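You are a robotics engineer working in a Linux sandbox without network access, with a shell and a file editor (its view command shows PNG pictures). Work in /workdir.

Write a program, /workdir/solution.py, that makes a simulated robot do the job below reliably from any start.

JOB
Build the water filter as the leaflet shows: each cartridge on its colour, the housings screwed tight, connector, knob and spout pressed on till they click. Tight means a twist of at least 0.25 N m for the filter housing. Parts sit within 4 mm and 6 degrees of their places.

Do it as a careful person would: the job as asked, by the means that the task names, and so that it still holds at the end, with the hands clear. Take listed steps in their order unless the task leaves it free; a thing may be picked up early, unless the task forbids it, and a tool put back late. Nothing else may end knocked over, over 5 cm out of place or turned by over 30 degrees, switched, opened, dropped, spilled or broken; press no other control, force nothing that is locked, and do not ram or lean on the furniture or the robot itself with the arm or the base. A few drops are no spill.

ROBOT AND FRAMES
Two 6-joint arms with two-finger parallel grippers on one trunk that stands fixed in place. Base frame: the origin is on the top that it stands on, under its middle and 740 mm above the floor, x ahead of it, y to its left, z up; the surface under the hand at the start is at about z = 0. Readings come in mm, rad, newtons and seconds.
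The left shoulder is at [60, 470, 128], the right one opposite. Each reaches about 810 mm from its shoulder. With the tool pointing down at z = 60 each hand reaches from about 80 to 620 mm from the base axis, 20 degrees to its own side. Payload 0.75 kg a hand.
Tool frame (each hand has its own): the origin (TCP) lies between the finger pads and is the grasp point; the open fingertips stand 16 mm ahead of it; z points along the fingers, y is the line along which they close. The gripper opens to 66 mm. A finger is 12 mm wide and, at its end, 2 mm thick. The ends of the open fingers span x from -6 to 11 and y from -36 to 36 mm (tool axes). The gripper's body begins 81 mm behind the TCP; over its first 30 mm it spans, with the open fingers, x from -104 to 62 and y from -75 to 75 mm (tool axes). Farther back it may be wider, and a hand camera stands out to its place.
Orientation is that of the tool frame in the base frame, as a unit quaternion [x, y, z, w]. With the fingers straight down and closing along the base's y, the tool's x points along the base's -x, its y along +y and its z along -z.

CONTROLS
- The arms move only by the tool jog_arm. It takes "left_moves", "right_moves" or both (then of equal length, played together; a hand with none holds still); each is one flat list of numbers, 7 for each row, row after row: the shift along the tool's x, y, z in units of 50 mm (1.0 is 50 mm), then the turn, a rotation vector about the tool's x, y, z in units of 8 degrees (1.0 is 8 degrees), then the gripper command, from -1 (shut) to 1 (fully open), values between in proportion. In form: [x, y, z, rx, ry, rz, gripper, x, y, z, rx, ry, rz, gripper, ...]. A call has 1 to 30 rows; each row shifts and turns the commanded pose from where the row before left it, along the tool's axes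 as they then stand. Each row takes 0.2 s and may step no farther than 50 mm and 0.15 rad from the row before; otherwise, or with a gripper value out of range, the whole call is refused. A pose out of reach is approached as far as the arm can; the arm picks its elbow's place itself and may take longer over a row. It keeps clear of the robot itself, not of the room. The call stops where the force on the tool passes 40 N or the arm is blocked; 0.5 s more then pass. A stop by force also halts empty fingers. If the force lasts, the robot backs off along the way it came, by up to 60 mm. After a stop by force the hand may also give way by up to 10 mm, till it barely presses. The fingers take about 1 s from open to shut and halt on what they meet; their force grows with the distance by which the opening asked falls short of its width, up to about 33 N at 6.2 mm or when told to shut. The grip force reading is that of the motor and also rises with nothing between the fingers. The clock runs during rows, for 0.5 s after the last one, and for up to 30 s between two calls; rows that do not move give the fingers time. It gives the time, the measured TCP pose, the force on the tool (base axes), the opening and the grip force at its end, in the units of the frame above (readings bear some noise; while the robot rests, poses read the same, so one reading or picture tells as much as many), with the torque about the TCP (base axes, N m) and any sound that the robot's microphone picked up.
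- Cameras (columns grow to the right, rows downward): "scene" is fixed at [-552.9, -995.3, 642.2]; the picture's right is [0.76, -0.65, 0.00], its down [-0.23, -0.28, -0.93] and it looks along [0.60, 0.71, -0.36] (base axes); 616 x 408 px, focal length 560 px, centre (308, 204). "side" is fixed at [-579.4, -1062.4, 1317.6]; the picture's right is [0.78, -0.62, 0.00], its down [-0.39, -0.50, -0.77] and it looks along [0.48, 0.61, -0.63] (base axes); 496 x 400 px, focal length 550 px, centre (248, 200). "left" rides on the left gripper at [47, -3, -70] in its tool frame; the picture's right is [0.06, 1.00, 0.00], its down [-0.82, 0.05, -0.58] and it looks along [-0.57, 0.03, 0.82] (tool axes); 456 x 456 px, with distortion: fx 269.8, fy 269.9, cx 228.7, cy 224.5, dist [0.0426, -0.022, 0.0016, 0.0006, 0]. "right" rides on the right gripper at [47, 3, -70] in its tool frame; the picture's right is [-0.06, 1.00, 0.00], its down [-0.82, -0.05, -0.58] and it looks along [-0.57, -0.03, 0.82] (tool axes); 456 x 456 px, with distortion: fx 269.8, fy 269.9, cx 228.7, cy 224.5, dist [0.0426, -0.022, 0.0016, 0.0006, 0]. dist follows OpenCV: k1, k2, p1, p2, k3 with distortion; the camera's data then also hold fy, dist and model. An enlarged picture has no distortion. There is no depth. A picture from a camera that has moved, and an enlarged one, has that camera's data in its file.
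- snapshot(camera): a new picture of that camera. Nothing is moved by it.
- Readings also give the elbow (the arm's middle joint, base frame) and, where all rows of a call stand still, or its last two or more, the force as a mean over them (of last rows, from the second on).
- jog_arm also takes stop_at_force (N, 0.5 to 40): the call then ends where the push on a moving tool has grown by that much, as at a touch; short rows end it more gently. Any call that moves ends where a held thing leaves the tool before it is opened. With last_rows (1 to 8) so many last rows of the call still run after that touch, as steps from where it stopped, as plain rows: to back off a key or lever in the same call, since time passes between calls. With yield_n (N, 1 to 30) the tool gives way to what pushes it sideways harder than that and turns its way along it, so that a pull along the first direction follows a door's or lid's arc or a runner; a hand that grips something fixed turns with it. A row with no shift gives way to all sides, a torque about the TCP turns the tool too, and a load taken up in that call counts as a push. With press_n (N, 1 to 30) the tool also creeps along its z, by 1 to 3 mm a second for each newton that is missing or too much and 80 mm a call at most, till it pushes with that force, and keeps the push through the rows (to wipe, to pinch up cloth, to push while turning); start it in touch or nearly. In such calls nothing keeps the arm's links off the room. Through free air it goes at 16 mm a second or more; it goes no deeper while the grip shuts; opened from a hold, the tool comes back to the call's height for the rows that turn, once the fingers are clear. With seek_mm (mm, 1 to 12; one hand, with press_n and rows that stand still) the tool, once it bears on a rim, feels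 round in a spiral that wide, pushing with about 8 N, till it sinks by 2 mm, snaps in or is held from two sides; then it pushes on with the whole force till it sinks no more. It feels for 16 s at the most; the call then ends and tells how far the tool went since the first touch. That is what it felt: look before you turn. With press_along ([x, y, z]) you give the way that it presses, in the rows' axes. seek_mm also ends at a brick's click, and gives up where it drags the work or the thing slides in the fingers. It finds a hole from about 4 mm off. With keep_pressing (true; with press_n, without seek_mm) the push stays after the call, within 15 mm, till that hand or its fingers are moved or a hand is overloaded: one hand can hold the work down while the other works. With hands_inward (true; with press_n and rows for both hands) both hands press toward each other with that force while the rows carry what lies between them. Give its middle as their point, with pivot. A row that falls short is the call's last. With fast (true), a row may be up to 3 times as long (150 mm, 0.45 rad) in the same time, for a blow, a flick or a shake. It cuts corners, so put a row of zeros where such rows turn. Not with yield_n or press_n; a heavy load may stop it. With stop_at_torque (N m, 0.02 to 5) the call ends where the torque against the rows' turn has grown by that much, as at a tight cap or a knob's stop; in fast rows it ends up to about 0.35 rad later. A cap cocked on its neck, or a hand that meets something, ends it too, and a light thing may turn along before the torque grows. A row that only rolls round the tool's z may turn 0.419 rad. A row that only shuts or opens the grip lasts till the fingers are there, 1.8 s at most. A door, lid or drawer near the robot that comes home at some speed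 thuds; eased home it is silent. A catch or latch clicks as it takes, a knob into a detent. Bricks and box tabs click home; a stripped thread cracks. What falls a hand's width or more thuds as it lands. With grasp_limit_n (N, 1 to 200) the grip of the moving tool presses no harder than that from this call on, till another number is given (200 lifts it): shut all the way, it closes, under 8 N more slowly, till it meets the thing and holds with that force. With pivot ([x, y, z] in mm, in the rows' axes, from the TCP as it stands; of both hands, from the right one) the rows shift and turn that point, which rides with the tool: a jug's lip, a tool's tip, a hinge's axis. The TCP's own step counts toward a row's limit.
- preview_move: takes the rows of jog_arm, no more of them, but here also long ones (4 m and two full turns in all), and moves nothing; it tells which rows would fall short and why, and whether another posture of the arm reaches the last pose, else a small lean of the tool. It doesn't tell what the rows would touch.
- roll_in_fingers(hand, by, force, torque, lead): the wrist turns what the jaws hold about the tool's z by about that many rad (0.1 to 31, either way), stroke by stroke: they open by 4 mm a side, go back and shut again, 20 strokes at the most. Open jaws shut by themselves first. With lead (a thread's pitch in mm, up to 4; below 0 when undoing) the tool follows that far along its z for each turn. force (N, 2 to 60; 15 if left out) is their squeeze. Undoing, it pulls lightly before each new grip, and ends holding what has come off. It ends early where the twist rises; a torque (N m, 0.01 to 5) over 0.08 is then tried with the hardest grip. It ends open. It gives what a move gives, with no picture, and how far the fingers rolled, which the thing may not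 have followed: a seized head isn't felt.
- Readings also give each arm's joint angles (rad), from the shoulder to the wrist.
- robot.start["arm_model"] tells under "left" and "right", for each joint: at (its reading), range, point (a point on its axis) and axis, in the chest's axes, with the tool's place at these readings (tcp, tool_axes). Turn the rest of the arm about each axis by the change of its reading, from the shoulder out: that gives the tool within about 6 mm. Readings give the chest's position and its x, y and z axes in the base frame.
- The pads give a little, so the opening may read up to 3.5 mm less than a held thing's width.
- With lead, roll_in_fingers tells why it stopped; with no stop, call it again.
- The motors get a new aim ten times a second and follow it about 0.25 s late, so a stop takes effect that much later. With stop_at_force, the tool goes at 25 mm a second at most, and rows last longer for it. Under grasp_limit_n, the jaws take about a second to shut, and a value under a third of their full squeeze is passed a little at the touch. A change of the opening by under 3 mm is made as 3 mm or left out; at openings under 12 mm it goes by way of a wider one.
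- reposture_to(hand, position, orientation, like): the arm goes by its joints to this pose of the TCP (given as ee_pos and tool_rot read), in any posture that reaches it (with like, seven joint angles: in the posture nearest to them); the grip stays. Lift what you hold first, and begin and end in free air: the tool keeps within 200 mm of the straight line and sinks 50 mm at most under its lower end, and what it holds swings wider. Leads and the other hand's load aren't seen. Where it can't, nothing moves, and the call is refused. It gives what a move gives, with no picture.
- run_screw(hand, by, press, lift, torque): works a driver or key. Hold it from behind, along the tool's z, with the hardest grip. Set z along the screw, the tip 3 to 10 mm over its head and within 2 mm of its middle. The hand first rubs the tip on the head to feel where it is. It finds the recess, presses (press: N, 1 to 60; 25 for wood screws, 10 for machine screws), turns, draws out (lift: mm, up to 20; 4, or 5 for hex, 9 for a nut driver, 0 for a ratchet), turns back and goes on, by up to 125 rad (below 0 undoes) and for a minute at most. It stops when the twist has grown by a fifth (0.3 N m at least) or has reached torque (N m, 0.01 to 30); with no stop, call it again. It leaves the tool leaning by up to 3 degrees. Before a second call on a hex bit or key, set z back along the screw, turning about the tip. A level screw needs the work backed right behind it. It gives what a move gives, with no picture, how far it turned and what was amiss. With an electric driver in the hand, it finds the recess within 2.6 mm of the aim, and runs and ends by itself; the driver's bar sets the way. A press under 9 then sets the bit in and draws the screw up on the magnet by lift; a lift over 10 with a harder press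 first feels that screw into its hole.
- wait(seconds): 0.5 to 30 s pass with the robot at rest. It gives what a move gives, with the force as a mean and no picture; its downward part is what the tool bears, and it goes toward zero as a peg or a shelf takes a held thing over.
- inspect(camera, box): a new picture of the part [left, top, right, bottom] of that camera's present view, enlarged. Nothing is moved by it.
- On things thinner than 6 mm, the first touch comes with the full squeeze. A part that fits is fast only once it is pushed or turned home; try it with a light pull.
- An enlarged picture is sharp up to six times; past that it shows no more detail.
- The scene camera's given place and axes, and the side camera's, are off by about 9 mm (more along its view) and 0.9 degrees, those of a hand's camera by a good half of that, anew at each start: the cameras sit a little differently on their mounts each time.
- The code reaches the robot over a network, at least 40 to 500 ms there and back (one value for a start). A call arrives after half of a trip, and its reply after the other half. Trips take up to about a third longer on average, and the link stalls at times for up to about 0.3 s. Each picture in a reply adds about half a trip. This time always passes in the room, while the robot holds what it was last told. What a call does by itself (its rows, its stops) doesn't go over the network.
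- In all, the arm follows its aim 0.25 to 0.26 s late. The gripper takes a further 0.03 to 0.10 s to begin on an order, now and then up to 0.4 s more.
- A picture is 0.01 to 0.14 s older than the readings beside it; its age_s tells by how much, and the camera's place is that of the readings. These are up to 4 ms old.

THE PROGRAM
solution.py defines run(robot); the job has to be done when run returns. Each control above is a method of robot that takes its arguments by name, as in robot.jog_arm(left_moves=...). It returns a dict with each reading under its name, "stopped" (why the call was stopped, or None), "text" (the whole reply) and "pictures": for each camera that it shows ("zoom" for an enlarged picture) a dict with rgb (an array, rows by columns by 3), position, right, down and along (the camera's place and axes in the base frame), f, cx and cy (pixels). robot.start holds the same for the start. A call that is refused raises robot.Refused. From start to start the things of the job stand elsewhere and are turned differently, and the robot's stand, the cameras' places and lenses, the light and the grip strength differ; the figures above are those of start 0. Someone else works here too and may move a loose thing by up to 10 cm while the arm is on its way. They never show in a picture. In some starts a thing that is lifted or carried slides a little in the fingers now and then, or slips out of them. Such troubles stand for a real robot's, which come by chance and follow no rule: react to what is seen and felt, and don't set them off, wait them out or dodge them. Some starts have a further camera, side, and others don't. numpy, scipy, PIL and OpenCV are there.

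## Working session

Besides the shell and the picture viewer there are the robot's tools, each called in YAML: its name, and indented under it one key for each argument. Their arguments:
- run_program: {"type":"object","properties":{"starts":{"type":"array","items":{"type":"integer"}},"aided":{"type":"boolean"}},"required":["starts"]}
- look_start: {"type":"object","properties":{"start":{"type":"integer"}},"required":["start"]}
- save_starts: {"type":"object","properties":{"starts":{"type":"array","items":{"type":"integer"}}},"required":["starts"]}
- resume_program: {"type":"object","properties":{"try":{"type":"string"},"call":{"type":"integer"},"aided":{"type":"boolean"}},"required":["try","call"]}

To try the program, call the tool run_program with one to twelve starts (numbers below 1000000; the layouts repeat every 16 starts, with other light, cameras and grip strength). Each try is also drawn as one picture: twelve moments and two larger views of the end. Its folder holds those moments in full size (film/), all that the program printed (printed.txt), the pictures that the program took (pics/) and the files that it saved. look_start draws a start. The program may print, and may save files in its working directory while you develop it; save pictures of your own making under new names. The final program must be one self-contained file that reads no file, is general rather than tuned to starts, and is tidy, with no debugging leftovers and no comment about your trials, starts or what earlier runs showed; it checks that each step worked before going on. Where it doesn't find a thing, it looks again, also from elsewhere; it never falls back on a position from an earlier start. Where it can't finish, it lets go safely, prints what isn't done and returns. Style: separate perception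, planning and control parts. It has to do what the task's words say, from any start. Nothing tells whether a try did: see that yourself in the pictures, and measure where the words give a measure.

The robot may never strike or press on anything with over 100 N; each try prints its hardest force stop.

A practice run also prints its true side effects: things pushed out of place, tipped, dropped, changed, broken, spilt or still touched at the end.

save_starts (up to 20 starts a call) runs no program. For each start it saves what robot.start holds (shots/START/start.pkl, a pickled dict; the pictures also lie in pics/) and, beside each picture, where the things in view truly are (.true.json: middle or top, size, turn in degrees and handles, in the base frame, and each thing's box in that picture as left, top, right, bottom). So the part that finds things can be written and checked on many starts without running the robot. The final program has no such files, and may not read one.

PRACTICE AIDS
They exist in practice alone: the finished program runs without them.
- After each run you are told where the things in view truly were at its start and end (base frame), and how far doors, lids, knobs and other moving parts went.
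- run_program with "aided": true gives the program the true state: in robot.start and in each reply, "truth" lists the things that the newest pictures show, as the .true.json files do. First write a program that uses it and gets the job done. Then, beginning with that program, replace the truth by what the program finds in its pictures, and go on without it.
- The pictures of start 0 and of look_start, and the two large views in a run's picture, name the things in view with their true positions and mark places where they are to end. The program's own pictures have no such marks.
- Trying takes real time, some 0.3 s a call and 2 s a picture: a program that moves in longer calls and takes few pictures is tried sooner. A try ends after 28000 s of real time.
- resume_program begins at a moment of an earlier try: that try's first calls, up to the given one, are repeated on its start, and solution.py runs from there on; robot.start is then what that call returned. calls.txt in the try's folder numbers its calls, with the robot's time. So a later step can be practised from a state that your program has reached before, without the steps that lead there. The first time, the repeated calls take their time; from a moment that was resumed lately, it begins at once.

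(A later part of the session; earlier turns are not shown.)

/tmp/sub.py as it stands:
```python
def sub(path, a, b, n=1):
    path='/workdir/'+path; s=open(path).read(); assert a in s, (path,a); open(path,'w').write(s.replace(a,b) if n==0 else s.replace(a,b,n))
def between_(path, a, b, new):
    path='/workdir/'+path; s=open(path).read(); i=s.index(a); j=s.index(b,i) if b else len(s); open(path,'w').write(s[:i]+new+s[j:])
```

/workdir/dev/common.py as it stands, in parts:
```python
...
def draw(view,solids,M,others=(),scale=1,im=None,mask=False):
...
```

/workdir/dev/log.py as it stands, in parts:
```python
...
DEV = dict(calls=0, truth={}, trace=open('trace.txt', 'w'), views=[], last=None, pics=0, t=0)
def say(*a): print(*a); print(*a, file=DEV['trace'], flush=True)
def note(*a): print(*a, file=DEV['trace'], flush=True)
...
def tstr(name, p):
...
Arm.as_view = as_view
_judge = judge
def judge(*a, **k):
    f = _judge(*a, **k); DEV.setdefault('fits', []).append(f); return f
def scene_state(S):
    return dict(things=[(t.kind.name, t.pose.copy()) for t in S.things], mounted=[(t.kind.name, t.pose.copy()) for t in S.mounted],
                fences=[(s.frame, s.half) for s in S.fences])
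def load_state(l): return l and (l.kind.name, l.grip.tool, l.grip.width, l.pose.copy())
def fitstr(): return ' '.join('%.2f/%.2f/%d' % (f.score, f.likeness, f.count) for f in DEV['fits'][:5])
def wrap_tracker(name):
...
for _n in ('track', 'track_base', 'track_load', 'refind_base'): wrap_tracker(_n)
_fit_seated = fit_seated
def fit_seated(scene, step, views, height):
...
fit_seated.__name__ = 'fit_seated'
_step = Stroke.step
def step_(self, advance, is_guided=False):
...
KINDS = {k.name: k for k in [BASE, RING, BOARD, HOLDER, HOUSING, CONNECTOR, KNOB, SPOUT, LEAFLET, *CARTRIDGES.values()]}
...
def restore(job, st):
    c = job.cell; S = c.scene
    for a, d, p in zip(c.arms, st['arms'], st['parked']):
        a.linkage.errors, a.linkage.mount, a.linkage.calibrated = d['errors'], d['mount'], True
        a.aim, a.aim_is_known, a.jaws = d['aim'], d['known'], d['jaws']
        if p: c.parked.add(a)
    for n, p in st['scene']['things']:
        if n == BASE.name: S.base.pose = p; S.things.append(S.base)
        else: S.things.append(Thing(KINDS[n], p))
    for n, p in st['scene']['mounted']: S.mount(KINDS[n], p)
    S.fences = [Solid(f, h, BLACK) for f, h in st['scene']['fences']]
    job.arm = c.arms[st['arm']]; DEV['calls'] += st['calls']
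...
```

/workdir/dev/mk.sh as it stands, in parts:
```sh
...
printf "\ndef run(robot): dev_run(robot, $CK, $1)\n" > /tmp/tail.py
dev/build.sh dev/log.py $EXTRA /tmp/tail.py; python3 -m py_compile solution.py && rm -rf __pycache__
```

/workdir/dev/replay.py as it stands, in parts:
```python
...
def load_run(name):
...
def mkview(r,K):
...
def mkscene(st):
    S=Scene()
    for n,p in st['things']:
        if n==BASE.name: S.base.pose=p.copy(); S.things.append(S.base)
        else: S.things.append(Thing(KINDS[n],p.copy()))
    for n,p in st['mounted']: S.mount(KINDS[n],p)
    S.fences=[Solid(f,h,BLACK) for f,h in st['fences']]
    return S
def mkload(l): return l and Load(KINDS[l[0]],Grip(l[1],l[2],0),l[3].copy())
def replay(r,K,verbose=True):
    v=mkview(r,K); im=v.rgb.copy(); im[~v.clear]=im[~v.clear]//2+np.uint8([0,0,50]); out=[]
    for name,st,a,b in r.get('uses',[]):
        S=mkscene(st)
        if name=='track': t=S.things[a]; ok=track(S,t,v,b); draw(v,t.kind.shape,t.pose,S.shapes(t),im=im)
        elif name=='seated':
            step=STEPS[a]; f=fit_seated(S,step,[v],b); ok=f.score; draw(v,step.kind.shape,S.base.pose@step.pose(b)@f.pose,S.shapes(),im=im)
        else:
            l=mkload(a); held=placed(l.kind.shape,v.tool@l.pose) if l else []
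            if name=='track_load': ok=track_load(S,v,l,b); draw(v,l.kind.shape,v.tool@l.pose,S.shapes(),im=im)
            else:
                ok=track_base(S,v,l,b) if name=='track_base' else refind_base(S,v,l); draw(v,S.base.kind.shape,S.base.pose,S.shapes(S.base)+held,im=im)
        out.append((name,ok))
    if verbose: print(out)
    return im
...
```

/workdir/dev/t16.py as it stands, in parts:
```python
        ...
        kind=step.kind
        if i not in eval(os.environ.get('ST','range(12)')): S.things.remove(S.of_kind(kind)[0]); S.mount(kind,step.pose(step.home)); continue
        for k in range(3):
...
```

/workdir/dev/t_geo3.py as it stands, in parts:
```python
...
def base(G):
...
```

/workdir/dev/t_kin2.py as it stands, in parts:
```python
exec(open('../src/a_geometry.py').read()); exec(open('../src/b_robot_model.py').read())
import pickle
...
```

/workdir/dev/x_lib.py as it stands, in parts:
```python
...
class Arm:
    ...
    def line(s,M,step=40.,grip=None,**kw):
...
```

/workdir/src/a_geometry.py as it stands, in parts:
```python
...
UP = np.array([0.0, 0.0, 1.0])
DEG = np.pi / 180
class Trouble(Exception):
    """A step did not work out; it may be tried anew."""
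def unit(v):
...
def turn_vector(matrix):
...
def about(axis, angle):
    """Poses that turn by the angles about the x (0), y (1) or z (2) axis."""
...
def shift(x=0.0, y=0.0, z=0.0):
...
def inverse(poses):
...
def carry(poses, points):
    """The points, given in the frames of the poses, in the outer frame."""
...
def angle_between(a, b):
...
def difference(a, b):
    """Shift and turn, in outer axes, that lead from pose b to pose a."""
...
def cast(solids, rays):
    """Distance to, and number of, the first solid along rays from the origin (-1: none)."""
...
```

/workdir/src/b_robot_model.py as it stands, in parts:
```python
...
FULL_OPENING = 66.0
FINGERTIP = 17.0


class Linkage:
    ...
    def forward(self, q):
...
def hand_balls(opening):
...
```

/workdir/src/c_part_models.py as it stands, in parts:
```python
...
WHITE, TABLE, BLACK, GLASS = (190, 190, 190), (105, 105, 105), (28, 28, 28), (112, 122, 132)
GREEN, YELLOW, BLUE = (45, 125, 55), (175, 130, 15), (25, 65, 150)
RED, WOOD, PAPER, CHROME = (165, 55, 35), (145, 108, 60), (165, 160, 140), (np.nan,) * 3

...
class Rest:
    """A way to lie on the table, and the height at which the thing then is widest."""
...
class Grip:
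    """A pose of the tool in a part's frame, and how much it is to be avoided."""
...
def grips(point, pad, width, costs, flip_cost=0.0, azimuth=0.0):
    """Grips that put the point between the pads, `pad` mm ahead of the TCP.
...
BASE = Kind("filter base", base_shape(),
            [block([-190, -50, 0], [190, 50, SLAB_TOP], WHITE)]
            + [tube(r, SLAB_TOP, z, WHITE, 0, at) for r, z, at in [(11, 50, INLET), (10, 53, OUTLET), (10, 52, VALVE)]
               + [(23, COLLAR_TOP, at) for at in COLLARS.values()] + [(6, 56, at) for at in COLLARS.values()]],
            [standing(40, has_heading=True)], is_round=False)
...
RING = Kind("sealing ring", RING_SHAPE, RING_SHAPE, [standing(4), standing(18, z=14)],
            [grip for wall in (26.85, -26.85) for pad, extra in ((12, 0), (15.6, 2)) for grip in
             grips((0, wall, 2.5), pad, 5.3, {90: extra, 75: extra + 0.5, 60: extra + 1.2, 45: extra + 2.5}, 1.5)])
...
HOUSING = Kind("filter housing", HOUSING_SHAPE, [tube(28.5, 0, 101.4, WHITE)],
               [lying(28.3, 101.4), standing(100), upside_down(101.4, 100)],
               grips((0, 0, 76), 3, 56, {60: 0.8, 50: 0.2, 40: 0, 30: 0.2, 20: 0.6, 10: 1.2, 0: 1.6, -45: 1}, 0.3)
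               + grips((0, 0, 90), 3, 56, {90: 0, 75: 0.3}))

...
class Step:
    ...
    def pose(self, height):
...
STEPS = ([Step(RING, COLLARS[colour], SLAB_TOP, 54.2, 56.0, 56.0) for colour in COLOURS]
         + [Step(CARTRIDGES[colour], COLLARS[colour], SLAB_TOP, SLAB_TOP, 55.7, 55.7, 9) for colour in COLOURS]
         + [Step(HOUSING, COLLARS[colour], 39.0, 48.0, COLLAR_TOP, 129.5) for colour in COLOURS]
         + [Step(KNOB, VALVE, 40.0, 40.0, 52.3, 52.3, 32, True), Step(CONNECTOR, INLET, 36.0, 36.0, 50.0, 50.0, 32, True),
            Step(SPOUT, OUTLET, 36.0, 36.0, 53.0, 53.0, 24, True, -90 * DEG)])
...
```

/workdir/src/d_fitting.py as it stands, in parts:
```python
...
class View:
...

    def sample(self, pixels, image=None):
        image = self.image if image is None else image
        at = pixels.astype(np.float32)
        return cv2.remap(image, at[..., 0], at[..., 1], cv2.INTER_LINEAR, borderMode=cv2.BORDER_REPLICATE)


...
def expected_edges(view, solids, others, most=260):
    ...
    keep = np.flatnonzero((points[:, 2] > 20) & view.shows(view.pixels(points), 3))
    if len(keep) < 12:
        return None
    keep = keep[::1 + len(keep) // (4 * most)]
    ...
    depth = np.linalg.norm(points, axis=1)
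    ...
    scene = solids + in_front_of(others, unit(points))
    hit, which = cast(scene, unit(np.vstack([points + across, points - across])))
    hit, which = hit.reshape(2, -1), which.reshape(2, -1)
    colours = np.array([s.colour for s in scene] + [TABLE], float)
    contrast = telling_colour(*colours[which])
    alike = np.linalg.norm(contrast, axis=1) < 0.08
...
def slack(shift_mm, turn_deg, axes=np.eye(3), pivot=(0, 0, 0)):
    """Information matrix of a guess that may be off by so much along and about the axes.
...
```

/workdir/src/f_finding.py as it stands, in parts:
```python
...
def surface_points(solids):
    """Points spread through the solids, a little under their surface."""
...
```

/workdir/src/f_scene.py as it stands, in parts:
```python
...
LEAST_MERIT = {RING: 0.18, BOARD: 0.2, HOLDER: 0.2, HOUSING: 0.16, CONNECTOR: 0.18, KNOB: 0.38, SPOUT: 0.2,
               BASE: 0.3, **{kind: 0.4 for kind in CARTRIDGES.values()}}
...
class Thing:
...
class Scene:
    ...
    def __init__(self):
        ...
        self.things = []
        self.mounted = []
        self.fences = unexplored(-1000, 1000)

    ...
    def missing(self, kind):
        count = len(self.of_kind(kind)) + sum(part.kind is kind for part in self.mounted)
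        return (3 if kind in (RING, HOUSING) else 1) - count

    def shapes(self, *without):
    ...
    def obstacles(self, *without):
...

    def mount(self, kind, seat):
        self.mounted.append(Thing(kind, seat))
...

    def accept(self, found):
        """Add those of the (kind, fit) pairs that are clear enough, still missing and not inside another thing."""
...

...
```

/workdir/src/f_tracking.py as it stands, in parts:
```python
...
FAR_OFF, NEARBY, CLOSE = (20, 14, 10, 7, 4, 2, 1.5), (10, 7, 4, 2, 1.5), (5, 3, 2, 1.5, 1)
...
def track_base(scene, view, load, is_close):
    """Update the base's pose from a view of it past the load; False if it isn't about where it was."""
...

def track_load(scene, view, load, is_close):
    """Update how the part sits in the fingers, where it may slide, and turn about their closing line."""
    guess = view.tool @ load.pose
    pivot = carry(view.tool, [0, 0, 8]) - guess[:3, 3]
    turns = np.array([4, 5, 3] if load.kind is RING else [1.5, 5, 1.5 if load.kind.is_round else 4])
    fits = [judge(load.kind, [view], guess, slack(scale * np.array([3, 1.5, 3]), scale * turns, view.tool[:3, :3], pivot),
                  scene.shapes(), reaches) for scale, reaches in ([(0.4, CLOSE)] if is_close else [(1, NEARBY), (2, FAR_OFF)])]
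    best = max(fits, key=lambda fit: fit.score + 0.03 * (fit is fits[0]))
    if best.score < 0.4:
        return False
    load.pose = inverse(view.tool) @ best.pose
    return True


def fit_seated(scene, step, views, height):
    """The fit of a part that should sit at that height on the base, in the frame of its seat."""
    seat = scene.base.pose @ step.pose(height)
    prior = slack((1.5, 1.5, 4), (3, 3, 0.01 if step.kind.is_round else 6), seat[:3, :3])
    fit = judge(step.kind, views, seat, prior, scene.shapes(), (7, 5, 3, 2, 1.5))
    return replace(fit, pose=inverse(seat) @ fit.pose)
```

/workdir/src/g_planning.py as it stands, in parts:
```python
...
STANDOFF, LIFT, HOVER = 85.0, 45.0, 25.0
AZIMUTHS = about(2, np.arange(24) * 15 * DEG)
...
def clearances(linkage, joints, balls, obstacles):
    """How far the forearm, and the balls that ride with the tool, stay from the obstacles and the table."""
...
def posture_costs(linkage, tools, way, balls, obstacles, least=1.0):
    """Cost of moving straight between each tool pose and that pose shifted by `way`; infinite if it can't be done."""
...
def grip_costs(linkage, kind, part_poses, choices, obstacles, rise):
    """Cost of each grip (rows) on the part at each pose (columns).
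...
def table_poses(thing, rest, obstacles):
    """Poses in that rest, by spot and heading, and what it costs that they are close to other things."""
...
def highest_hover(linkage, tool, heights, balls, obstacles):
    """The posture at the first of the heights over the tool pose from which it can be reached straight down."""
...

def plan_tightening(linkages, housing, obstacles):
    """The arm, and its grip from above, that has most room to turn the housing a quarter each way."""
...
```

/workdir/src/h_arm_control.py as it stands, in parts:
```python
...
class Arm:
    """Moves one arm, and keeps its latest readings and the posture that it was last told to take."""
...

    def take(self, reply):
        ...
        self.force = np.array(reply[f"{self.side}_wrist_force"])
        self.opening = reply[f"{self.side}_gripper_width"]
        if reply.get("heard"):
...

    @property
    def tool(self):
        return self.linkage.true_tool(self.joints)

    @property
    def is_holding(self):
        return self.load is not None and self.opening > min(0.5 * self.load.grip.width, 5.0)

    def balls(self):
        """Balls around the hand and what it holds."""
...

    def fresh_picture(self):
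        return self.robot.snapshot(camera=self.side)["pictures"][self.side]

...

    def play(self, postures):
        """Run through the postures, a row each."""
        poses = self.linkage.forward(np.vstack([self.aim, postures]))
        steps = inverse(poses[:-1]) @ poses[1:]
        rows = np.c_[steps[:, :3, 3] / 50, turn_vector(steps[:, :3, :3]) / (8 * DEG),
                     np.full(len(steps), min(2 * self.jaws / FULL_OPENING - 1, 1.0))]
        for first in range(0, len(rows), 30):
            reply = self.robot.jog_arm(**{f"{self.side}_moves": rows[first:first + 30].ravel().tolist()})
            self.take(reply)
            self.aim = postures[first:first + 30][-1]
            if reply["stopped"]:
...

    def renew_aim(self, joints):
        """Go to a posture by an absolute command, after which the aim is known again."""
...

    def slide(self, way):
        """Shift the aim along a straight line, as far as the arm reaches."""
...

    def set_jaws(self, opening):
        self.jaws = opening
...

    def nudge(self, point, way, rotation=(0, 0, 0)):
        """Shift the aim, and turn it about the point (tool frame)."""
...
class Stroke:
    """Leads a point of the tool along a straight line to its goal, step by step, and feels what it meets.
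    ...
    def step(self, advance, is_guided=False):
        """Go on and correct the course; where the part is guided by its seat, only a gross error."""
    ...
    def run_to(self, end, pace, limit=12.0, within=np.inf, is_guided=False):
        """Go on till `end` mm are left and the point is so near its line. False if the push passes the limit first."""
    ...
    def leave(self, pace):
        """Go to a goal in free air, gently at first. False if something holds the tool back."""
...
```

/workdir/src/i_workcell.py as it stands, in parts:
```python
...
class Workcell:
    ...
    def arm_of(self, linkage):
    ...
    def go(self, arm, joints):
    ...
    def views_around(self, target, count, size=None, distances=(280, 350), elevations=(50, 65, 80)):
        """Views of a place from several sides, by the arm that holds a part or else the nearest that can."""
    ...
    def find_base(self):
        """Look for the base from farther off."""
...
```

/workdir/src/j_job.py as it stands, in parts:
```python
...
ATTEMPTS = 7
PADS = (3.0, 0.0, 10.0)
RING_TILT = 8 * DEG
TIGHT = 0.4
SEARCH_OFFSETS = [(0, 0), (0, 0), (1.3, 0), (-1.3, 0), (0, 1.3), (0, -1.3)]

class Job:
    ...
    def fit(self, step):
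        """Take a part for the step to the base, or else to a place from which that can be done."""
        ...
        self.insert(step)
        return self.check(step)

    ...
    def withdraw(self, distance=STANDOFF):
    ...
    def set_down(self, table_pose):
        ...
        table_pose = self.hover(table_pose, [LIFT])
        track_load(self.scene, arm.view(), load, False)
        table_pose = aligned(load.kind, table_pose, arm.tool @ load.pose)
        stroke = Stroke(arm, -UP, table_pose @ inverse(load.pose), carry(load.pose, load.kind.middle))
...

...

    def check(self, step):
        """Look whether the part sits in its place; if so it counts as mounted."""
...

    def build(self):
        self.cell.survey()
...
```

View /tmp/m.png

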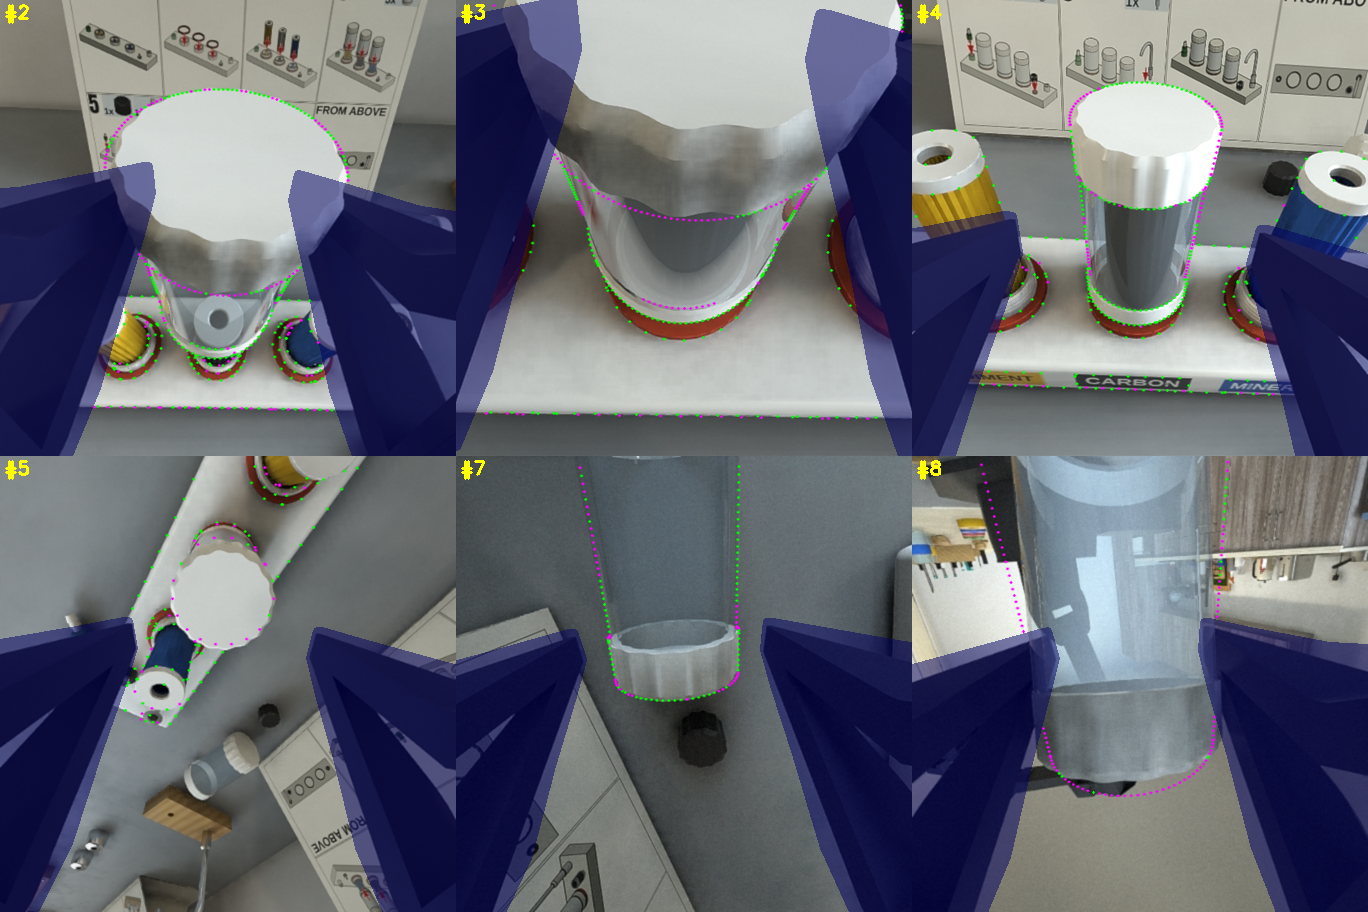

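```bash
cd /workdir/dev; python3 -c "
exec(open('replay.py').read())
R,K=load_run('034'); print(R[5]['side'],R[5]['joints'])
"; sed -n '560,572p' ../runs/034_start3/calls.txt; grep roll ../runs/015_start3/calls.txt ../runs/016_start3/calls.txt; grep -n -A22 '> tighten' ../runs/034_start3/trace.txt | cut -c1-120 | tail -n 21; sed -n '/> set_down/,$p' ../runs/034_start3/trace.txt | cut -c1-170 | head -30
```

```text
left [-1.08  0.42  1.04  0.12  1.7  -0.01]
560 671.2 s jog_arm
561 672.2 s jog_arm
562 673.2 s jog_arm
563 674.1 s jog_arm
564 675.1 s jog_arm
565 676.0 s jog_arm
566 677.0 s jog_arm
567 740.9 s roll_in_fingers
568 812.5 s roll_in_fingers
569 864.1 s roll_in_fingers
570 865.1 s reposture_to
571 866.5 s jog_arm
572 867.5 s jog_arm
../runs/015_start3/calls.txt:58 113.4 s roll_in_fingers
../runs/015_start3/calls.txt:62 175.1 s roll_in_fingers
../runs/015_start3/calls.txt:66 218.7 s roll_in_fingers
../runs/016_start3/calls.txt:58 113.4 s roll_in_fingers
../runs/016_start3/calls.txt:62 175.1 s roll_in_fingers
../runs/016_start3/calls.txt:66 218.7 s roll_in_fingers
../runs/016_start3/calls.txt:68 232.8 s roll_in_fingers
../runs/016_start3/calls.txt:72 247.1 s roll_in_fingers
../runs/016_start3/calls.txt:76 261.1 s roll_in_fingers
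76-      553 adv12.0 left61.4 off1.2 tw0.7 push-10(4) lag-10.2 lat8 w66.0
77-      554 adv12.0 left44.7 off0.9 tw0.9 push-0(3) lag-14.9 lat11 w66.0
78-      555 adv5.4 left39.1 off0.6 tw0.5 push-0(2) lag-15.2 lat11 w66.0
79-      556 adv2.2 left36.7 off0.5 tw0.3 push-1(2) lag-15.3 lat12 w66.0
80-      557 adv1.5 left35.2 off0.4 tw0.3 push-0(2) lag-15.3 lat12 w66.0
81-      558 adv8.0 left27.3 off1.1 tw0.6 push0(2) lag-15.3 lat12 w66.0
82-      559 adv8.0 left21.4 off0.1 tw0.4 push0(3) lag-13.2 lat9 w66.0
83-      560 adv8.0 left13.4 off0.3 tw0.6 push-0(2) lag-13.1 lat9 w66.0
84-      561 adv7.4 left10.2 off0.4 tw0.8 push-0(2) lag-9.0 lat7 w66.0
85-      562 adv5.6 left7.9 off0.6 tw0.5 push1(3) lag-5.7 lat4 w66.0
86-      563 adv4.3 left6.6 off0.4 tw0.6 push1(3) lag-2.6 lat1 w66.0
87-      564 adv3.6 left2.0 off0.4 tw0.1 push-1(1) lag-3.6 lat2 w66.0
88-      565 adv1.5 left1.0 off0.5 tw0.1 push-0(2) lag-3.1 lat1 w66.0
89-      566 adv1.5 left-0.7 off0.3 tw0.3 push0(2) lag-3.3 lat1 w66.0
90-  rolled 5.131 5
91-  rolled 2.827 4
92-  STOPPED roll_in_fingers the arm has no room for the strokes call 569
93-  rolled 0.052 3
94-      571 adv8.0 left45.3 off2.4 tw1.1 push-11(3) lag8.3 lat9 w66.0
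95-      572 adv8.0 left38.1 off0.2 tw0.7 push-12(2) lag9.1 lat7 w66.0
96-      573 adv13.5 left28.0 off1.3 tw0.4 push0(3) lag12.5 lat7 w66.0
  > set_down 601
  > hover 601
   track_load #8 False 0.37/0.35/99 0.37/0.38/100 d[0. 0. 0.] r[0. 0. 0.] at [112.1 142.6  90.6] TRUE [108. 152.  93.] y-61 t21 z[36.0, 151.0]
      605 adv10.0 left28.9 off2.1 tw0.7 push-11(3) lag-6.1 lat1 w54.0
      606 adv10.0 left17.8 off0.1 tw0.2 push-1(2) lag-7.2 lat0 w54.0
      607 adv5.9 left11.6 off0.6 tw0.3 push0(2) lag-7.5 lat1 w54.0
      608 adv2.5 left9.6 off0.5 tw0.2 push1(3) lag-7.0 lat1 w54.0
      609 adv1.5 left8.3 off0.5 tw0.2 push-0(2) lag-6.8 lat1 w54.0
      610 adv1.5 left4.5 off0.7 tw0.3 push0(2) lag-9.0 lat4 w54.0
      611 adv2.5 left4.5 off1.0 tw0.4 push1(3) lag-6.5 lat4 w54.0
      612 adv2.5 left4.5 off0.9 tw0.6 push4(6) lag-4.0 lat5 w54.0
      613 adv2.5 left4.4 off1.0 tw0.9 push6(8) lag-1.6 lat7 w54.0
      614 adv2.5 left4.5 off1.4 tw1.2 push6(8) lag1.0 lat6 w54.0
      615 adv2.5 left4.4 off1.9 tw1.6 push8(10) lag3.3 lat7 w54.0
  > release 615
      618 adv8.0 left80.3 off8.3 tw1.1 push-7(7) lag2.6 lat6 w66.0
      619 adv11.8 left68.4 off4.7 tw0.7 push-8(6) lag2.5 lat7 w66.0
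      620 adv21.3 left46.6 off1.6 tw0.0 push-0(6) lag2.0 lat7 w66.0
      621 adv38.7 left7.2 off3.0 tw0.6 push-2(4) lag1.3 lat7 w66.0
      622 adv7.2 left1.2 off2.6 tw0.2 push-0(5) lag2.5 lat8 w66.0
 plan filter housing at [110. 145.] L slope 90 cost 0.5 
  > pick 622
  > approach 622
   track #9 True 0.03/0.13/78 0.03/0.36/107 0.06/0.26/130 0.58/0.85/58 0.14/0.38/118 d[-14.8  24.9  -3.1] r[ 0. -0. -0.] at [ 95.2 169.9  47.6] TRUE [ 95. 173.  51.] y-60
  > recover 626
call 626 
    self.persist(self.fit, step)
    ~~~~~~~~~~~~^^^^^^^^^^^^^^^^
  File "solution.py", line 1892, in persist
    self.recover()
```

View /workdir/runs/034_start3/film.png

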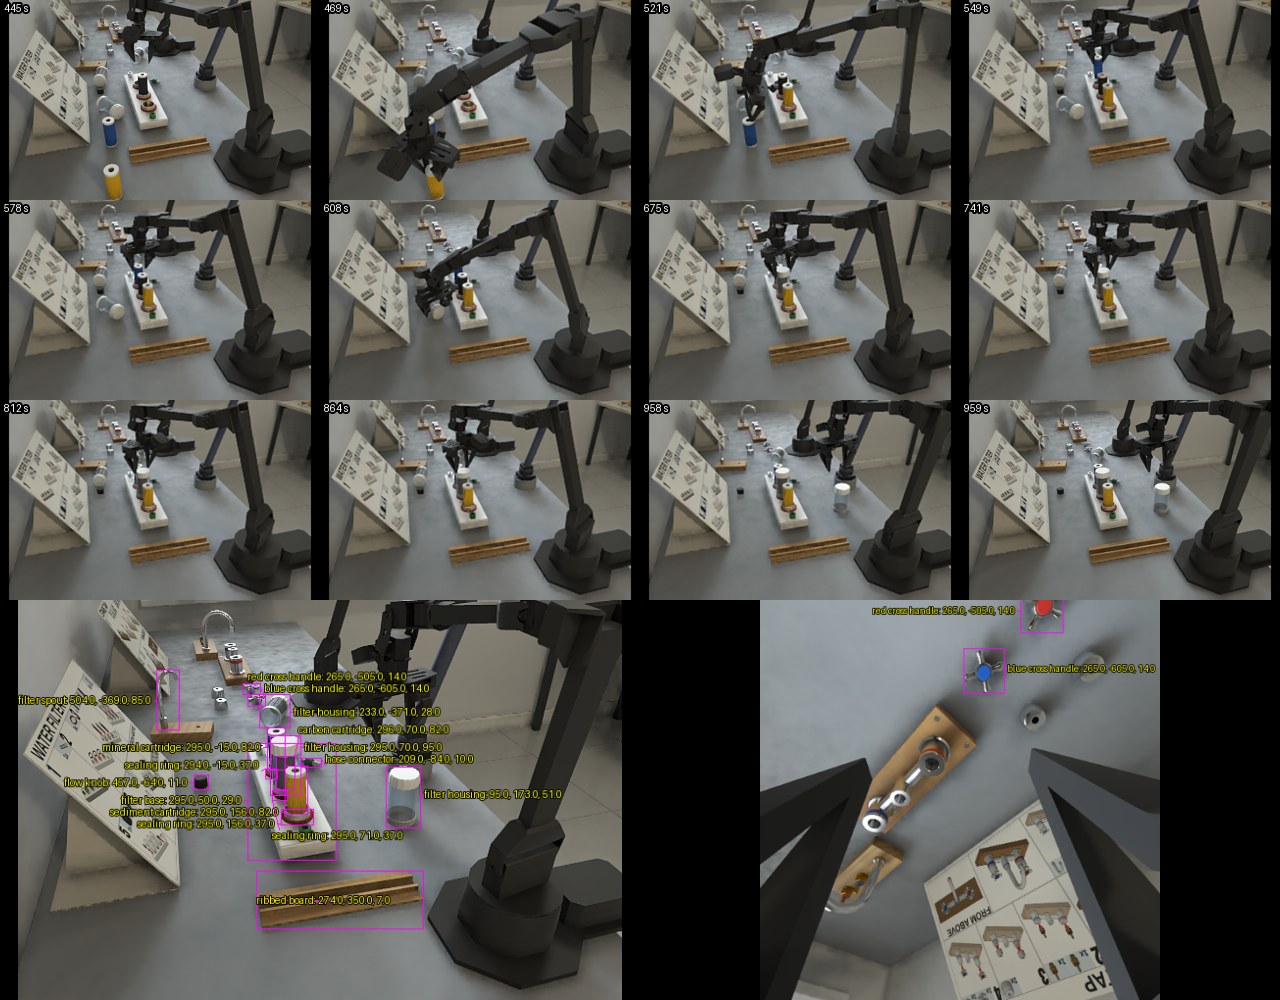

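```bash
cd /workdir; cat > solution.py <<'EOF'
import numpy as np
def show(r):
    print('t',r['t'],r['left_ee_pos'],np.round(r['left_tool_rot'],2),r['left_joint angles'],'f',r['left_wrist_force'],r['left_wrist_torque'],r['left_gripper_width'],r.get('fingers rolled'),r.get('strokes'),r['stopped'])
def run(robot):
    show(robot.start)
    for by in (1.5,1.5,3.1,6.2,12.6):
        r=robot.roll_in_fingers(hand='left',by=by,force=20,torque=.4,lead=3); show(r)
        print([(t['centre'],t['yaw'],t['tilt']) for t in robot.snapshot(camera='left')['truth'] if 'housing' in t['name'] and t['centre'][2]>60])
    print(r['text'][-300:])
EOF
```

```text
(no output)
```

resume_program:
  try: "034_start3"
  call: 566
  aided: true

```text
start 3: the program ran to its end; ended at 944 s after 10 calls; force stops 0; side effects: none; picture: runs/035_start3/film.png
truly, at the start (base frame, mm): filter base middle [295.0, 50.0, 29.0], turned -90.0 degrees; sealing ring middle [184.0, 354.0, 17.0], turned -93.0 degrees; sediment cartridge middle [458.0, 473.0, 48.0], turned 139.0 degrees; sealing ring middle [274.0, 350.0, 17.0], turned -93.0 degrees; carbon cartridge middle [131.0, 250.0, 48.0], turned 101.0 degrees; sealing ring middle [364.0, 345.0, 17.0], turned -93.0 degrees; mineral cartridge middle [446.0, 275.0, 48.0], turned 49.0 degrees; filter housing middle [233.0, -371.0, 28.0], turned -117.0 degrees; filter housing middle [446.0, -166.0, 28.0], turned 78.0 degrees; filter housing middle [430.0, 106.0, 28.0], turned 121.0 degrees; hose connector middle [209.0, -84.0, 10.0], turned 137.0 degrees; flow knob middle [457.0, -64.0, 11.0], turned -126.0 degrees; filter spout middle [504.0, -369.0, 85.0], turned -41.0 degrees; ribbed board middle [274.0, 350.0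, 7.0], turned -93.0 degrees; filter leaflet middle [609.0, 50.0, 133.0], turned -90.0 degrees; spout holder middle [483.0, -333.0, 13.0], turned -101.0 degrees
truly, at the end (base frame, mm): filter base middle [295.0, 51.0, 29.0], turned -90.0 degrees; sealing ring middle [294.0, -14.0, 37.0], turned -105.0 degrees; sediment cartridge middle [295.0, 157.0, 82.0], turned 35.0 degrees; sealing ring middle [294.0, 156.0, 37.0], turned -33.0 degrees; carbon cartridge middle [295.0, 71.0, 82.0], turned 175.0 degrees; sealing ring middle [294.0, 71.0, 37.0], turned -60.0 degrees; mineral cartridge middle [295.0, -15.0, 82.0], turned -26.0 degrees; filter housing middle [233.0, -371.0, 28.0], turned -117.0 degrees; filter housing middle [446.0, -166.0, 28.0], turned 78.0 degrees; filter housing middle [295.0, 71.0, 95.0], turned 63.0 degrees; hose connector middle [209.0, -84.0, 10.0], turned 137.0 degrees; flow knob middle [457.0, -64.0, 11.0], turned -126.0 degrees; filter spout middle [504.0, -369.0, 85.0], turned -41.0 degrees; filter leaflet middle [609.0, 50.0, 133.0], turned -90.0 degrees; blue cross handle middle [265.0, -605.0, 14.0], turned -30.0 degrees; ribbed board middle [274.0, 350.0, 7.0], turned -93.0 degrees
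t 677.3 [300.6, 63.5, 137.5] [0.52 0.85 0.05 0.03] [1.082, 0.412, 0.0, 1.302, -0.112, 1.426, -0.002] f [-2.4, 2.3, 1.0] [0.13, 0.13, 0.02] 66.0 None None None
t 684.6 [298.4, 63.0, 135.8] [ 0.96  0.27  0.05 -0.01] [1.087, 0.412, 0.0, 1.307, -0.11, 1.424, -1.499] f [2.8, -4.5, 1.1] [0.14, 0.09, 0.05] 66.0 1.501 2 None
[([295.0, 70.0, 98.0], 98.0, 0)]
t 731.6 [305.4, 66.5, 138.4] [ 0.99  0.14  0.05 -0.02] [1.07, 0.414, 0.0, 1.295, -0.112, 1.436, -1.772] f [-0.3, 0.7, 0.2] [0.13, 0.15, 0.0] 66.0 1.501 3 None
[([295.0, 70.0, 98.0], 14.0, 0)]
t 795.1 [302.7, 66.7, 139.8] [ 0.88 -0.47  0.03 -0.04] [1.075, 0.4, 0.0, 1.316, -0.112, 1.419, -3.037] f [0.4, -0.8, 1.9] [0.12, 0.1, 0.03] 65.4 2.217 4 None
[([295.0, 71.0, 97.0], -113.0, 0)]
t 865.5 [298.9, 64.9, 150.9] [ 0.87 -0.49  0.04 -0.04] [1.087, 0.386, 0.0, 1.3, -0.117, 1.438, -3.058] f [1.2, -1.3, 1.7] [-0.02, 0.01, -0.01] 66.0 1.78 4 None
[([295.0, 71.0, 96.0], 144.0, 0)]
t 943.3 [306.1, 62.4, 159.2] [ 0.95 -0.3   0.05 -0.03] [1.077, 0.393, 0.0, 1.262, -0.119, 1.454, -2.672] f [1.0, -2.4, 1.6] [-0.07, -0.07, 0.0] 65.7 1.414 4 None
[([295.0, 71.0, 95.0], 63.0, 0)]
, 0.02, -0.02]
right_gripper_width: 66.0
right_gripper_force: 0.0
right_joint angles: [-0.747, -0.307, 0.0, 1.559, 0.002, 1.92, 0.058]
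right_elbow: [34.9, -446.9, 432.0]
chest position: [0.1, 0.1, 128.1]
chest axes: [[1.0, 0.0, 0.0], [0.0, 1.0, 0.0], [0.0, 0.0, 1.0]]
fingers rolled: 1.414
strokes: 4
```

```bash
cd /workdir && python3 - <<'EOF'
exec(open('/tmp/sub.py').read())
# --- scene: mounted by step
sub('src/f_scene.py','self.mounted = []','self.mounted = {}')
sub('src/f_scene.py','sum(part.kind is kind for part in self.mounted)','sum(step.kind is kind for step in self.mounted)')
between_('src/f_scene.py','    def mount(','    def accept(','''    def mount(self, step, height):
        """Note that the step's part sits at that height on the base, or with None that it doesn't."""
        self.mounted.pop(step, None)
        if height is not None:
            self.mounted[step] = Thing(step.kind, step.pose(height))
        parts = self.mounted.values()
        self.base.kind = replace(BASE, shape=BASE.shape + [s for part in parts for s in part.shape],
                                 hull=BASE.hull + [s for part in parts for s in part.hull])

''')
sub('dev/log.py',"mounted=[(t.kind.name, t.pose.copy()) for t in S.mounted]","mounted=[(STEPS.index(k), t.pose[2, 3]) for k, t in S.mounted.items()]")
sub('dev/log.py',"    for n, p in st['scene']['mounted']: S.mount(KINDS[n], p)","    for k, (n, p) in enumerate(st['scene']['mounted']): S.mount(STEPS[k], p[2, 3]) if isinstance(n, str) else S.mount(STEPS[n], p)")
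sub('dev/replay.py',"    for n,p in st['mounted']: S.mount(KINDS[n],p)","    for k,(n,p) in enumerate(st['mounted']): S.mount(STEPS[k],p[2,3]) if isinstance(n,str) else S.mount(STEPS[n],p)")
sub('dev/t16.py',"S.mount(kind,step.pose(step.home))","S.mount(step,step.home)",0)
# --- unknown background beyond the table
sub('src/d_fitting.py','''    hit, which = cast(scene, unit(np.vstack([points + across, points - across])))
    hit, which = hit.reshape(2, -1), which.reshape(2, -1)
    colours = np.array([s.colour for s in scene] + [TABLE], float)
''','''    rays = unit(np.vstack([points + across, points - across]))
    hit, which = cast(scene, rays)
    which[(which < 0) & ~view.meets_table(rays)] = -2
    hit, which = hit.reshape(2, -1), which.reshape(2, -1)
    colours = np.array([s.colour for s in scene] + [ANY_COLOUR, TABLE], float)
''')
sub('src/d_fitting.py','''    def sample(self''','''    def meets_table(self, rays):
        ways = rays @ self.pose[:3, :3].T
        x = self.pose[0, 3] + ways[:, 0] * self.pose[2, 3] / np.maximum(-ways[:, 2], 1e-6)
        return (ways[:, 2] < -0.1) & (x > -70) & (x < 730)

    def sample(self''')
sub('src/c_part_models.py','RED, WOOD, PAPER, CHROME = (165, 55, 35), (145, 108, 60), (165, 160, 140), (np.nan,) * 3','RED, WOOD, PAPER = (165, 55, 35), (145, 108, 60), (165, 160, 140)\nCHROME = ANY_COLOUR = (np.nan,) * 3')
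sub('src/c_part_models.py','''grips((0, 0, 76), 3, 56, {60: 0.8, 50: 0.2, 40: 0, 30: 0.2, 20: 0.6, 10: 1.2, 0: 1.6, -45: 1}, 0.3)
               + grips((0, 0, 90), 3, 56, {90: 0, 75: 0.3}))''','''grips((0, 0, 66), 3, 54, {60: 0.8, 50: 0.3, 40: 0, 30: 0, 20: 0.2, 10: 0.5, 0: 0.8, -45: 1})
               + grips((0, 0, 90), 3, 56, {90: 0, 75: 0.3}))
SCREWING_GRIP = Grip(shift(z=91) @ about(1, np.pi), 56, 0)
THREAD_PITCH = 3.0''')
between_('src/f_tracking.py','def track_load(',None,'''def track_load(scene, view, load, is_close):
    """Update how the part sits in the fingers, where it may slide, and turn about their closing line."""
    pads = carry(load.grip.tool, PADS)
    turns = np.array([4, 5, 3] if load.kind is RING else [1.5, 5, 1.5 if load.kind.is_round else 4])

    def fit_from(angle, scale, reaches):
        middle = carry(load.pose, pads)
        guess = view.tool @ shift(*middle) @ about(1, angle * DEG) @ shift(*-middle) @ load.pose
        prior = slack(scale * np.array([3, 1.5, 3]), scale * turns, view.tool[:3, :3], guess[:3, :3] @ pads)
        return fit_shape([view], load.kind.shape, guess, prior, scene.shapes(), reaches)

    fits = [fit_from(0, 0.4, CLOSE), fit_from(0, 1, NEARBY)]
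    if not is_close or fits[0].score < 0.5:
        fits += [fit_from(angle, 1.5, FAR_OFF) for angle in (0, -12, 12, -25, 25)]
    best = max(enumerate(fits), key=lambda pair: pair[1].score - 0.03 * min(pair[0], 2))[1]
    if best.score < 0.38:
        return False
    load.pose = inverse(view.tool) @ best.pose
    return True


def seated_pose(scene, step, views, height):
    """Where the step's part is, in the frame of its seat at that height; None if it isn't about there."""
    seat, kind = scene.base.pose @ step.pose(height), step.kind
    starts = [np.eye(4), shift(z=step.mouth - height)]
    if kind is RING:
        starts += [about(2, angle) @ shift(-7, 0, 12) @ about(1, -25 * DEG) @ about(2, -angle) for angle in np.arange(6) * 60 * DEG]
    fits = [judge(kind, views, seat @ start, slack((2, 2, 4), (4, 4, 0.01 if kind.is_round else 6), seat[:3, :3]),
                  scene.shapes(), NEARBY) for start in starts]
    best = max(fits, key=lambda fit: fit.merit + 0.03 * (fit is fits[0]))
    return inverse(seat) @ best.pose if best.merit > 0.7 * LEAST_MERIT[kind] else None


def is_seated(offset):
    return offset is not None and np.linalg.norm(offset[:3, 3]) < 3.5 and angle_between(offset[:3, 2], UP) < 5 * DEG
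''')
sub('src/b_robot_model.py','FINGERTIP = 17.0','FINGERTIP = 17.0\nPADS = np.array([3.0, 0.0, 8.0])')
between_('src/g_planning.py','def plan_tightening(',None,'''def plan_put_away(linkage, load, tool, obstacles):
    """A pose on the table for the held part; upright as it is held, if it can't be laid as it rests."""
    thing, grip = Thing(load.kind, tool @ load.pose), replace(load.grip, tool=inverse(load.pose))
    as_held = Rest(pose(thing.pose[:3, :3], (0, 0, 0)), 0)
    as_held.pose[2, 3] = -carry(as_held.pose, surface_points(load.kind.hull))[:, 2].min()
    for rests in ([rest for rest in load.kind.rests if rest.is_on_table], [as_held]):
        poses, crowding = map(np.concatenate, zip(*(table_poses(thing, rest, obstacles) for rest in rests)))
        costs = grip_costs(linkage, load.kind, poses, [grip], obstacles, LIFT)[0] + crowding
        if np.isfinite(costs).any():
            return poses[costs.argmin()]
    raise Trouble(f"there is no room to put the {load.kind.name} down")


def plan_screwing(linkages, housing, obstacles):
    """The arm that has most room to turn the housing from above, and its tool's pose with the wrist wound back."""
    tools = housing @ AZIMUTHS @ SCREWING_GRIP.tool
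    options = []
    for linkage in linkages:
        costs = posture_costs(linkage, tools, 45 * UP, hand_balls(FULL_OPENING), obstacles)
        options.append((np.minimum(costs, 20).mean(), costs.min(), linkage, tools[costs.argmin()]))
    _, cost, linkage, tool = min(options, key=lambda option: option[0])
    if not np.isfinite(cost):
        raise Trouble("no hand can take the housing from above")
    return linkage, tool
''')
sub('src/g_planning.py',", and its tool's pose with the wrist wound back.",", and a pose for its tool.")
# --- arm: rolling
f='src/h_arm_control.py'
sub(f,'''    def play(self, postures):
        """Run through the postures, a row each."""
        poses = self.linkage.forward(np.vstack([self.aim, postures]))
        steps = inverse(poses[:-1]) @ poses[1:]
        rows = np.c_[steps[:, :3, 3] / 50, turn_vector(steps[:, :3, :3]) / (8 * DEG),
                     np.full(len(steps), min(2 * self.jaws / FULL_OPENING - 1, 1.0))]
        for first in range(0, len(rows), 30):
            reply = self.robot.jog_arm(**{f"{self.side}_moves": rows[first:first + 30].ravel().tolist()})
            self.take(reply)
''','''    def play(self, postures, **options):
        """Run through the postures, a row each."""
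        poses = self.linkage.forward(np.vstack([self.aim, postures]))
        steps = inverse(poses[:-1]) @ poses[1:]
        rows = np.c_[steps[:, :3, 3] / 50, turn_vector(steps[:, :3, :3]) / (8 * DEG),
                     np.full(len(steps), min(2 * self.jaws / FULL_OPENING - 1, 1.0))].round(7)
        for first in range(0, len(rows), 30):
            reply = self.robot.jog_arm(**{f"{self.side}_moves": rows[first:first + 30].ravel().tolist()}, **options)
            self.take(reply)
''')
sub(f,'''        self.opening = reply[''','''        self.torque = np.array(reply[f"{self.side}_wrist_torque"])
        self.opening = reply[''')
between_(f,'    def slide(','    def set_jaws(','''    def roll(self, to, pace, **options):
        """Turn the last joint alone, to that angle."""
        postures = np.tile(self.aim, (int(abs(to - self.aim[5]) / pace) + 1, 1))
        postures[:, 5] = np.linspace(self.aim[5], to, len(postures) + 1)[1:]
        self.play(postures, **options)

''')
sub(f,'''    def fresh_picture(self):''','''    @property
    def twist(self):
        """The torque against the tool's rolling on."""
        return -self.torque @ self.tool[:3, 2]

    def fresh_picture(self):''')
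f='src/j_job.py'
sub(f,'PADS = (3.0, 0.0, 10.0)\n','')
sub(f,'TIGHT = 0.4\n','TIGHT, WRIST_TRAVEL = 0.4, 2.8\n')
between_(f,'    def check(self','    def build(self','''    def check(self, step, height):
        """Look whether the part sits at that height in its place. If it is near but not in it, it counts as loose."""
        scene, kind = self.scene, step.kind
        middle, size = carry(scene.base.pose @ step.pose(height), kind.middle), 1.3 * kind.size + 70
        for look in range(3):
            views = self.cell.views_around(middle, look, size)[-1:] if look else [self.arm.view(middle, size)]
            scene.mount(step, height)
            for view in views:
                track_base(scene, view, None, not look)
            scene.mount(step, None)
            offset = seated_pose(scene, step, views, height)
            if is_seated(offset):
                scene.mount(step, height)
                return True
            if offset is not None and look:
                scene.things.append(Thing(kind, scene.base.pose @ step.pose(height) @ offset))
                return False
        self.last_seen = middle
        return False

    def tighten(self, step):
        """Take the housing from above and screw it down till it is tight."""
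        scene = self.scene
        linkage, tool = plan_screwing(self.cell.linkages, scene.base.pose @ step.pose(step.let_go), scene.obstacles())
        arm = self.arm = self.cell.arm_of(linkage)
        place = inverse(scene.base.pose) @ tool
        arm.jaws = FULL_OPENING
        self.cell.go(arm, highest_hover(linkage, tool, [70, 45], arm.balls(), scene.obstacles()))
        if not track_base(scene, arm.view(), None, False):
            self.cell.find_base()
            return False
        stroke = Stroke(arm, -scene.base.pose[:3, 2], scene.base.pose @ place, np.zeros(3))
        if not (stroke.run_to(33, 12, within=1.5) and stroke.run_to(0, 8, 8, within=0.8)):
            raise Trouble("the fingers don't get around it")
        is_tight = self.screw(step)
        arm.set_jaws(FULL_OPENING)
        arm.roll(0.0, 0.4)
        self.withdraw(60)
        return self.check(step, step.home) and is_tight

    def screw(self, step):
        """Turn the housing stroke by stroke: briskly down its thread, slowly where it may get tight."""
        arm = self.arm
        brisk = 2 * np.pi * (step.let_go - step.home) / THREAD_PITCH - 2.0
        for _ in range(7):
            arm.set_jaws(FULL_OPENING)
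            arm.roll(-WRIST_TRAVEL, 0.4)
            arm.set_jaws(0)
            if abs(arm.opening - SCREWING_GRIP.width) > 5:
                raise Trouble("the fingers didn't close on it")
            try:
                while arm.aim[5] < WRIST_TRAVEL - 0.01:
                    span = min(WRIST_TRAVEL - arm.aim[5], np.clip(brisk, 1.4, 2.8))
                    arm.roll(arm.aim[5] + span, 0.3 if brisk >= span else 0.05, stop_at_torque=TIGHT)
                    arm.nudge(np.zeros(3), -UP * THREAD_PITCH * span / (2 * np.pi))
                    brisk -= span
            except Trouble:
                arm.set_jaws(FULL_OPENING)
                arm.renew_aim(arm.joints)
                return True
        return False

    def recover(self):
        """Get the hand into free air, and what it still holds onto the table."""
        arm = self.arm
        for _ in range(3):
            try:
                if arm.load and not arm.is_holding:
                    arm.load, self.last_seen = None, carry(arm.tool, PADS)
                if not arm.load:
                    arm.set_jaws(max(arm.jaws, 30))
                if min(clearances(arm.linkage, arm.joints, arm.balls(), self.scene.obstacles())) < 25:
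                    Stroke(arm, UP, shift(z=LIFT) @ arm.tool, PADS).leave(7)
                if arm.load:
                    self.set_down(plan_put_away(arm.linkage, arm.load, arm.tool, self.scene.obstacles()))
                return
            except Trouble as trouble:
                print(trouble)

''')
sub(f,'return self.check(step)','return self.check(step, step.let_go if step.kind is HOUSING else step.home)')
sub(f,"        track_load(self.scene, arm.view(), load, False)\n","        arm.play(arm.aim[None])\n        track_load(self.scene, arm.view(), load, False)\n")
sub(f,"        arm.play(arm.aim[None])\n","")
f='dev/log.py'
between_(f,'_fit_seated = fit_seated','_step = Stroke.step','''_seated_pose = seated_pose
def seated_pose(scene, step, views, height):
    if not views: return _seated_pose(scene, step, views, height)
    DEV['views'][views[0].number].setdefault('uses', []).append(('seated', scene_state(scene), STEPS.index(step), height)); DEV['fits'] = []
    o = _seated_pose(scene, step, views, height); p = carry(scene.base.pose @ step.pose(height), step.kind.middle)
    m = [f.merit for f in DEV['fits']]
    say('  seated #%d %s %.2f vs %.2f' % (views[0].number, is_seated(o), m[0], max(m[1:])), *(() if o is None else (o[:3, 3], turn_vector(o[:3, :3]) / DEG)), tstr(step.kind.name, p))
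    return o
_fit_shape = fit_shape
def fit_shape(*a, **k):
    f = _fit_shape(*a, **k); DEV.setdefault('fits', []).append(f); return f
_roll = Arm.roll
def roll(self, to, pace, **k):
    try: _roll(self, to, pace, **k)
    finally: note('      %d roll to %.2f pace %.2f q6 %.2f twist %.2f f%s at %s w%.1f' % (DEV['calls'], to, pace, self.joints[5], self.twist, self.force, self.tool[:3, 3], self.opening))
Arm.roll = roll
''')
between_(f,'_judge = judge','def scene_state','')
sub(f,"DEV['fits'][:5]","DEV['fits'][:7]")
sub('dev/replay.py',"f=fit_seated(S,step,[v],b); ok=f.score; draw(v,step.kind.shape,S.base.pose@step.pose(b)@f.pose,S.shapes(),im=im)","o=seated_pose(S,step,[v],b); ok=is_seated(o); draw(v,step.kind.shape,S.base.pose@step.pose(b)@(np.eye(4) if o is None else o),S.shapes(),im=im)")
EOF
cd dev; python3 replay.py 034 2 3 8; python3 -c "
exec(open('replay.py').read())
R,K=load_run('034')
for n in (2,3,8):
    name,st,a,b=R[n]['uses'][-1]; l=mkload(a); p=l.pose.copy(); v=mkview(R[n],K); t=time.time(); track_load(mkscene(st),v,l,b); print(difference(l.pose,p)*[1,1,1,57,57,57],angle_between((v.tool@l.pose)[:3,2],UP)/DEG,time.time()-t)
"; cd ..; dev/mk.sh None 033_start3 6
```

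```text
[('track_base', True), ('track_load', True)]
[('track_base', True), ('track_load', True)]
[('track_load', True)]
[-1.34  0.24 -1.77 -0.04 -0.84 -0.14] 2.2838525828360345 0.23190045356750488
[ 0.19 -0.12 -0.01 -0.07  0.14 -0.11] 0.26921630104493 0.06146669387817383
[ -4.35   1.47  20.54  -0.43 -15.95   1.16] 15.284269016851788 0.13372468948364258
resume at call 481
```

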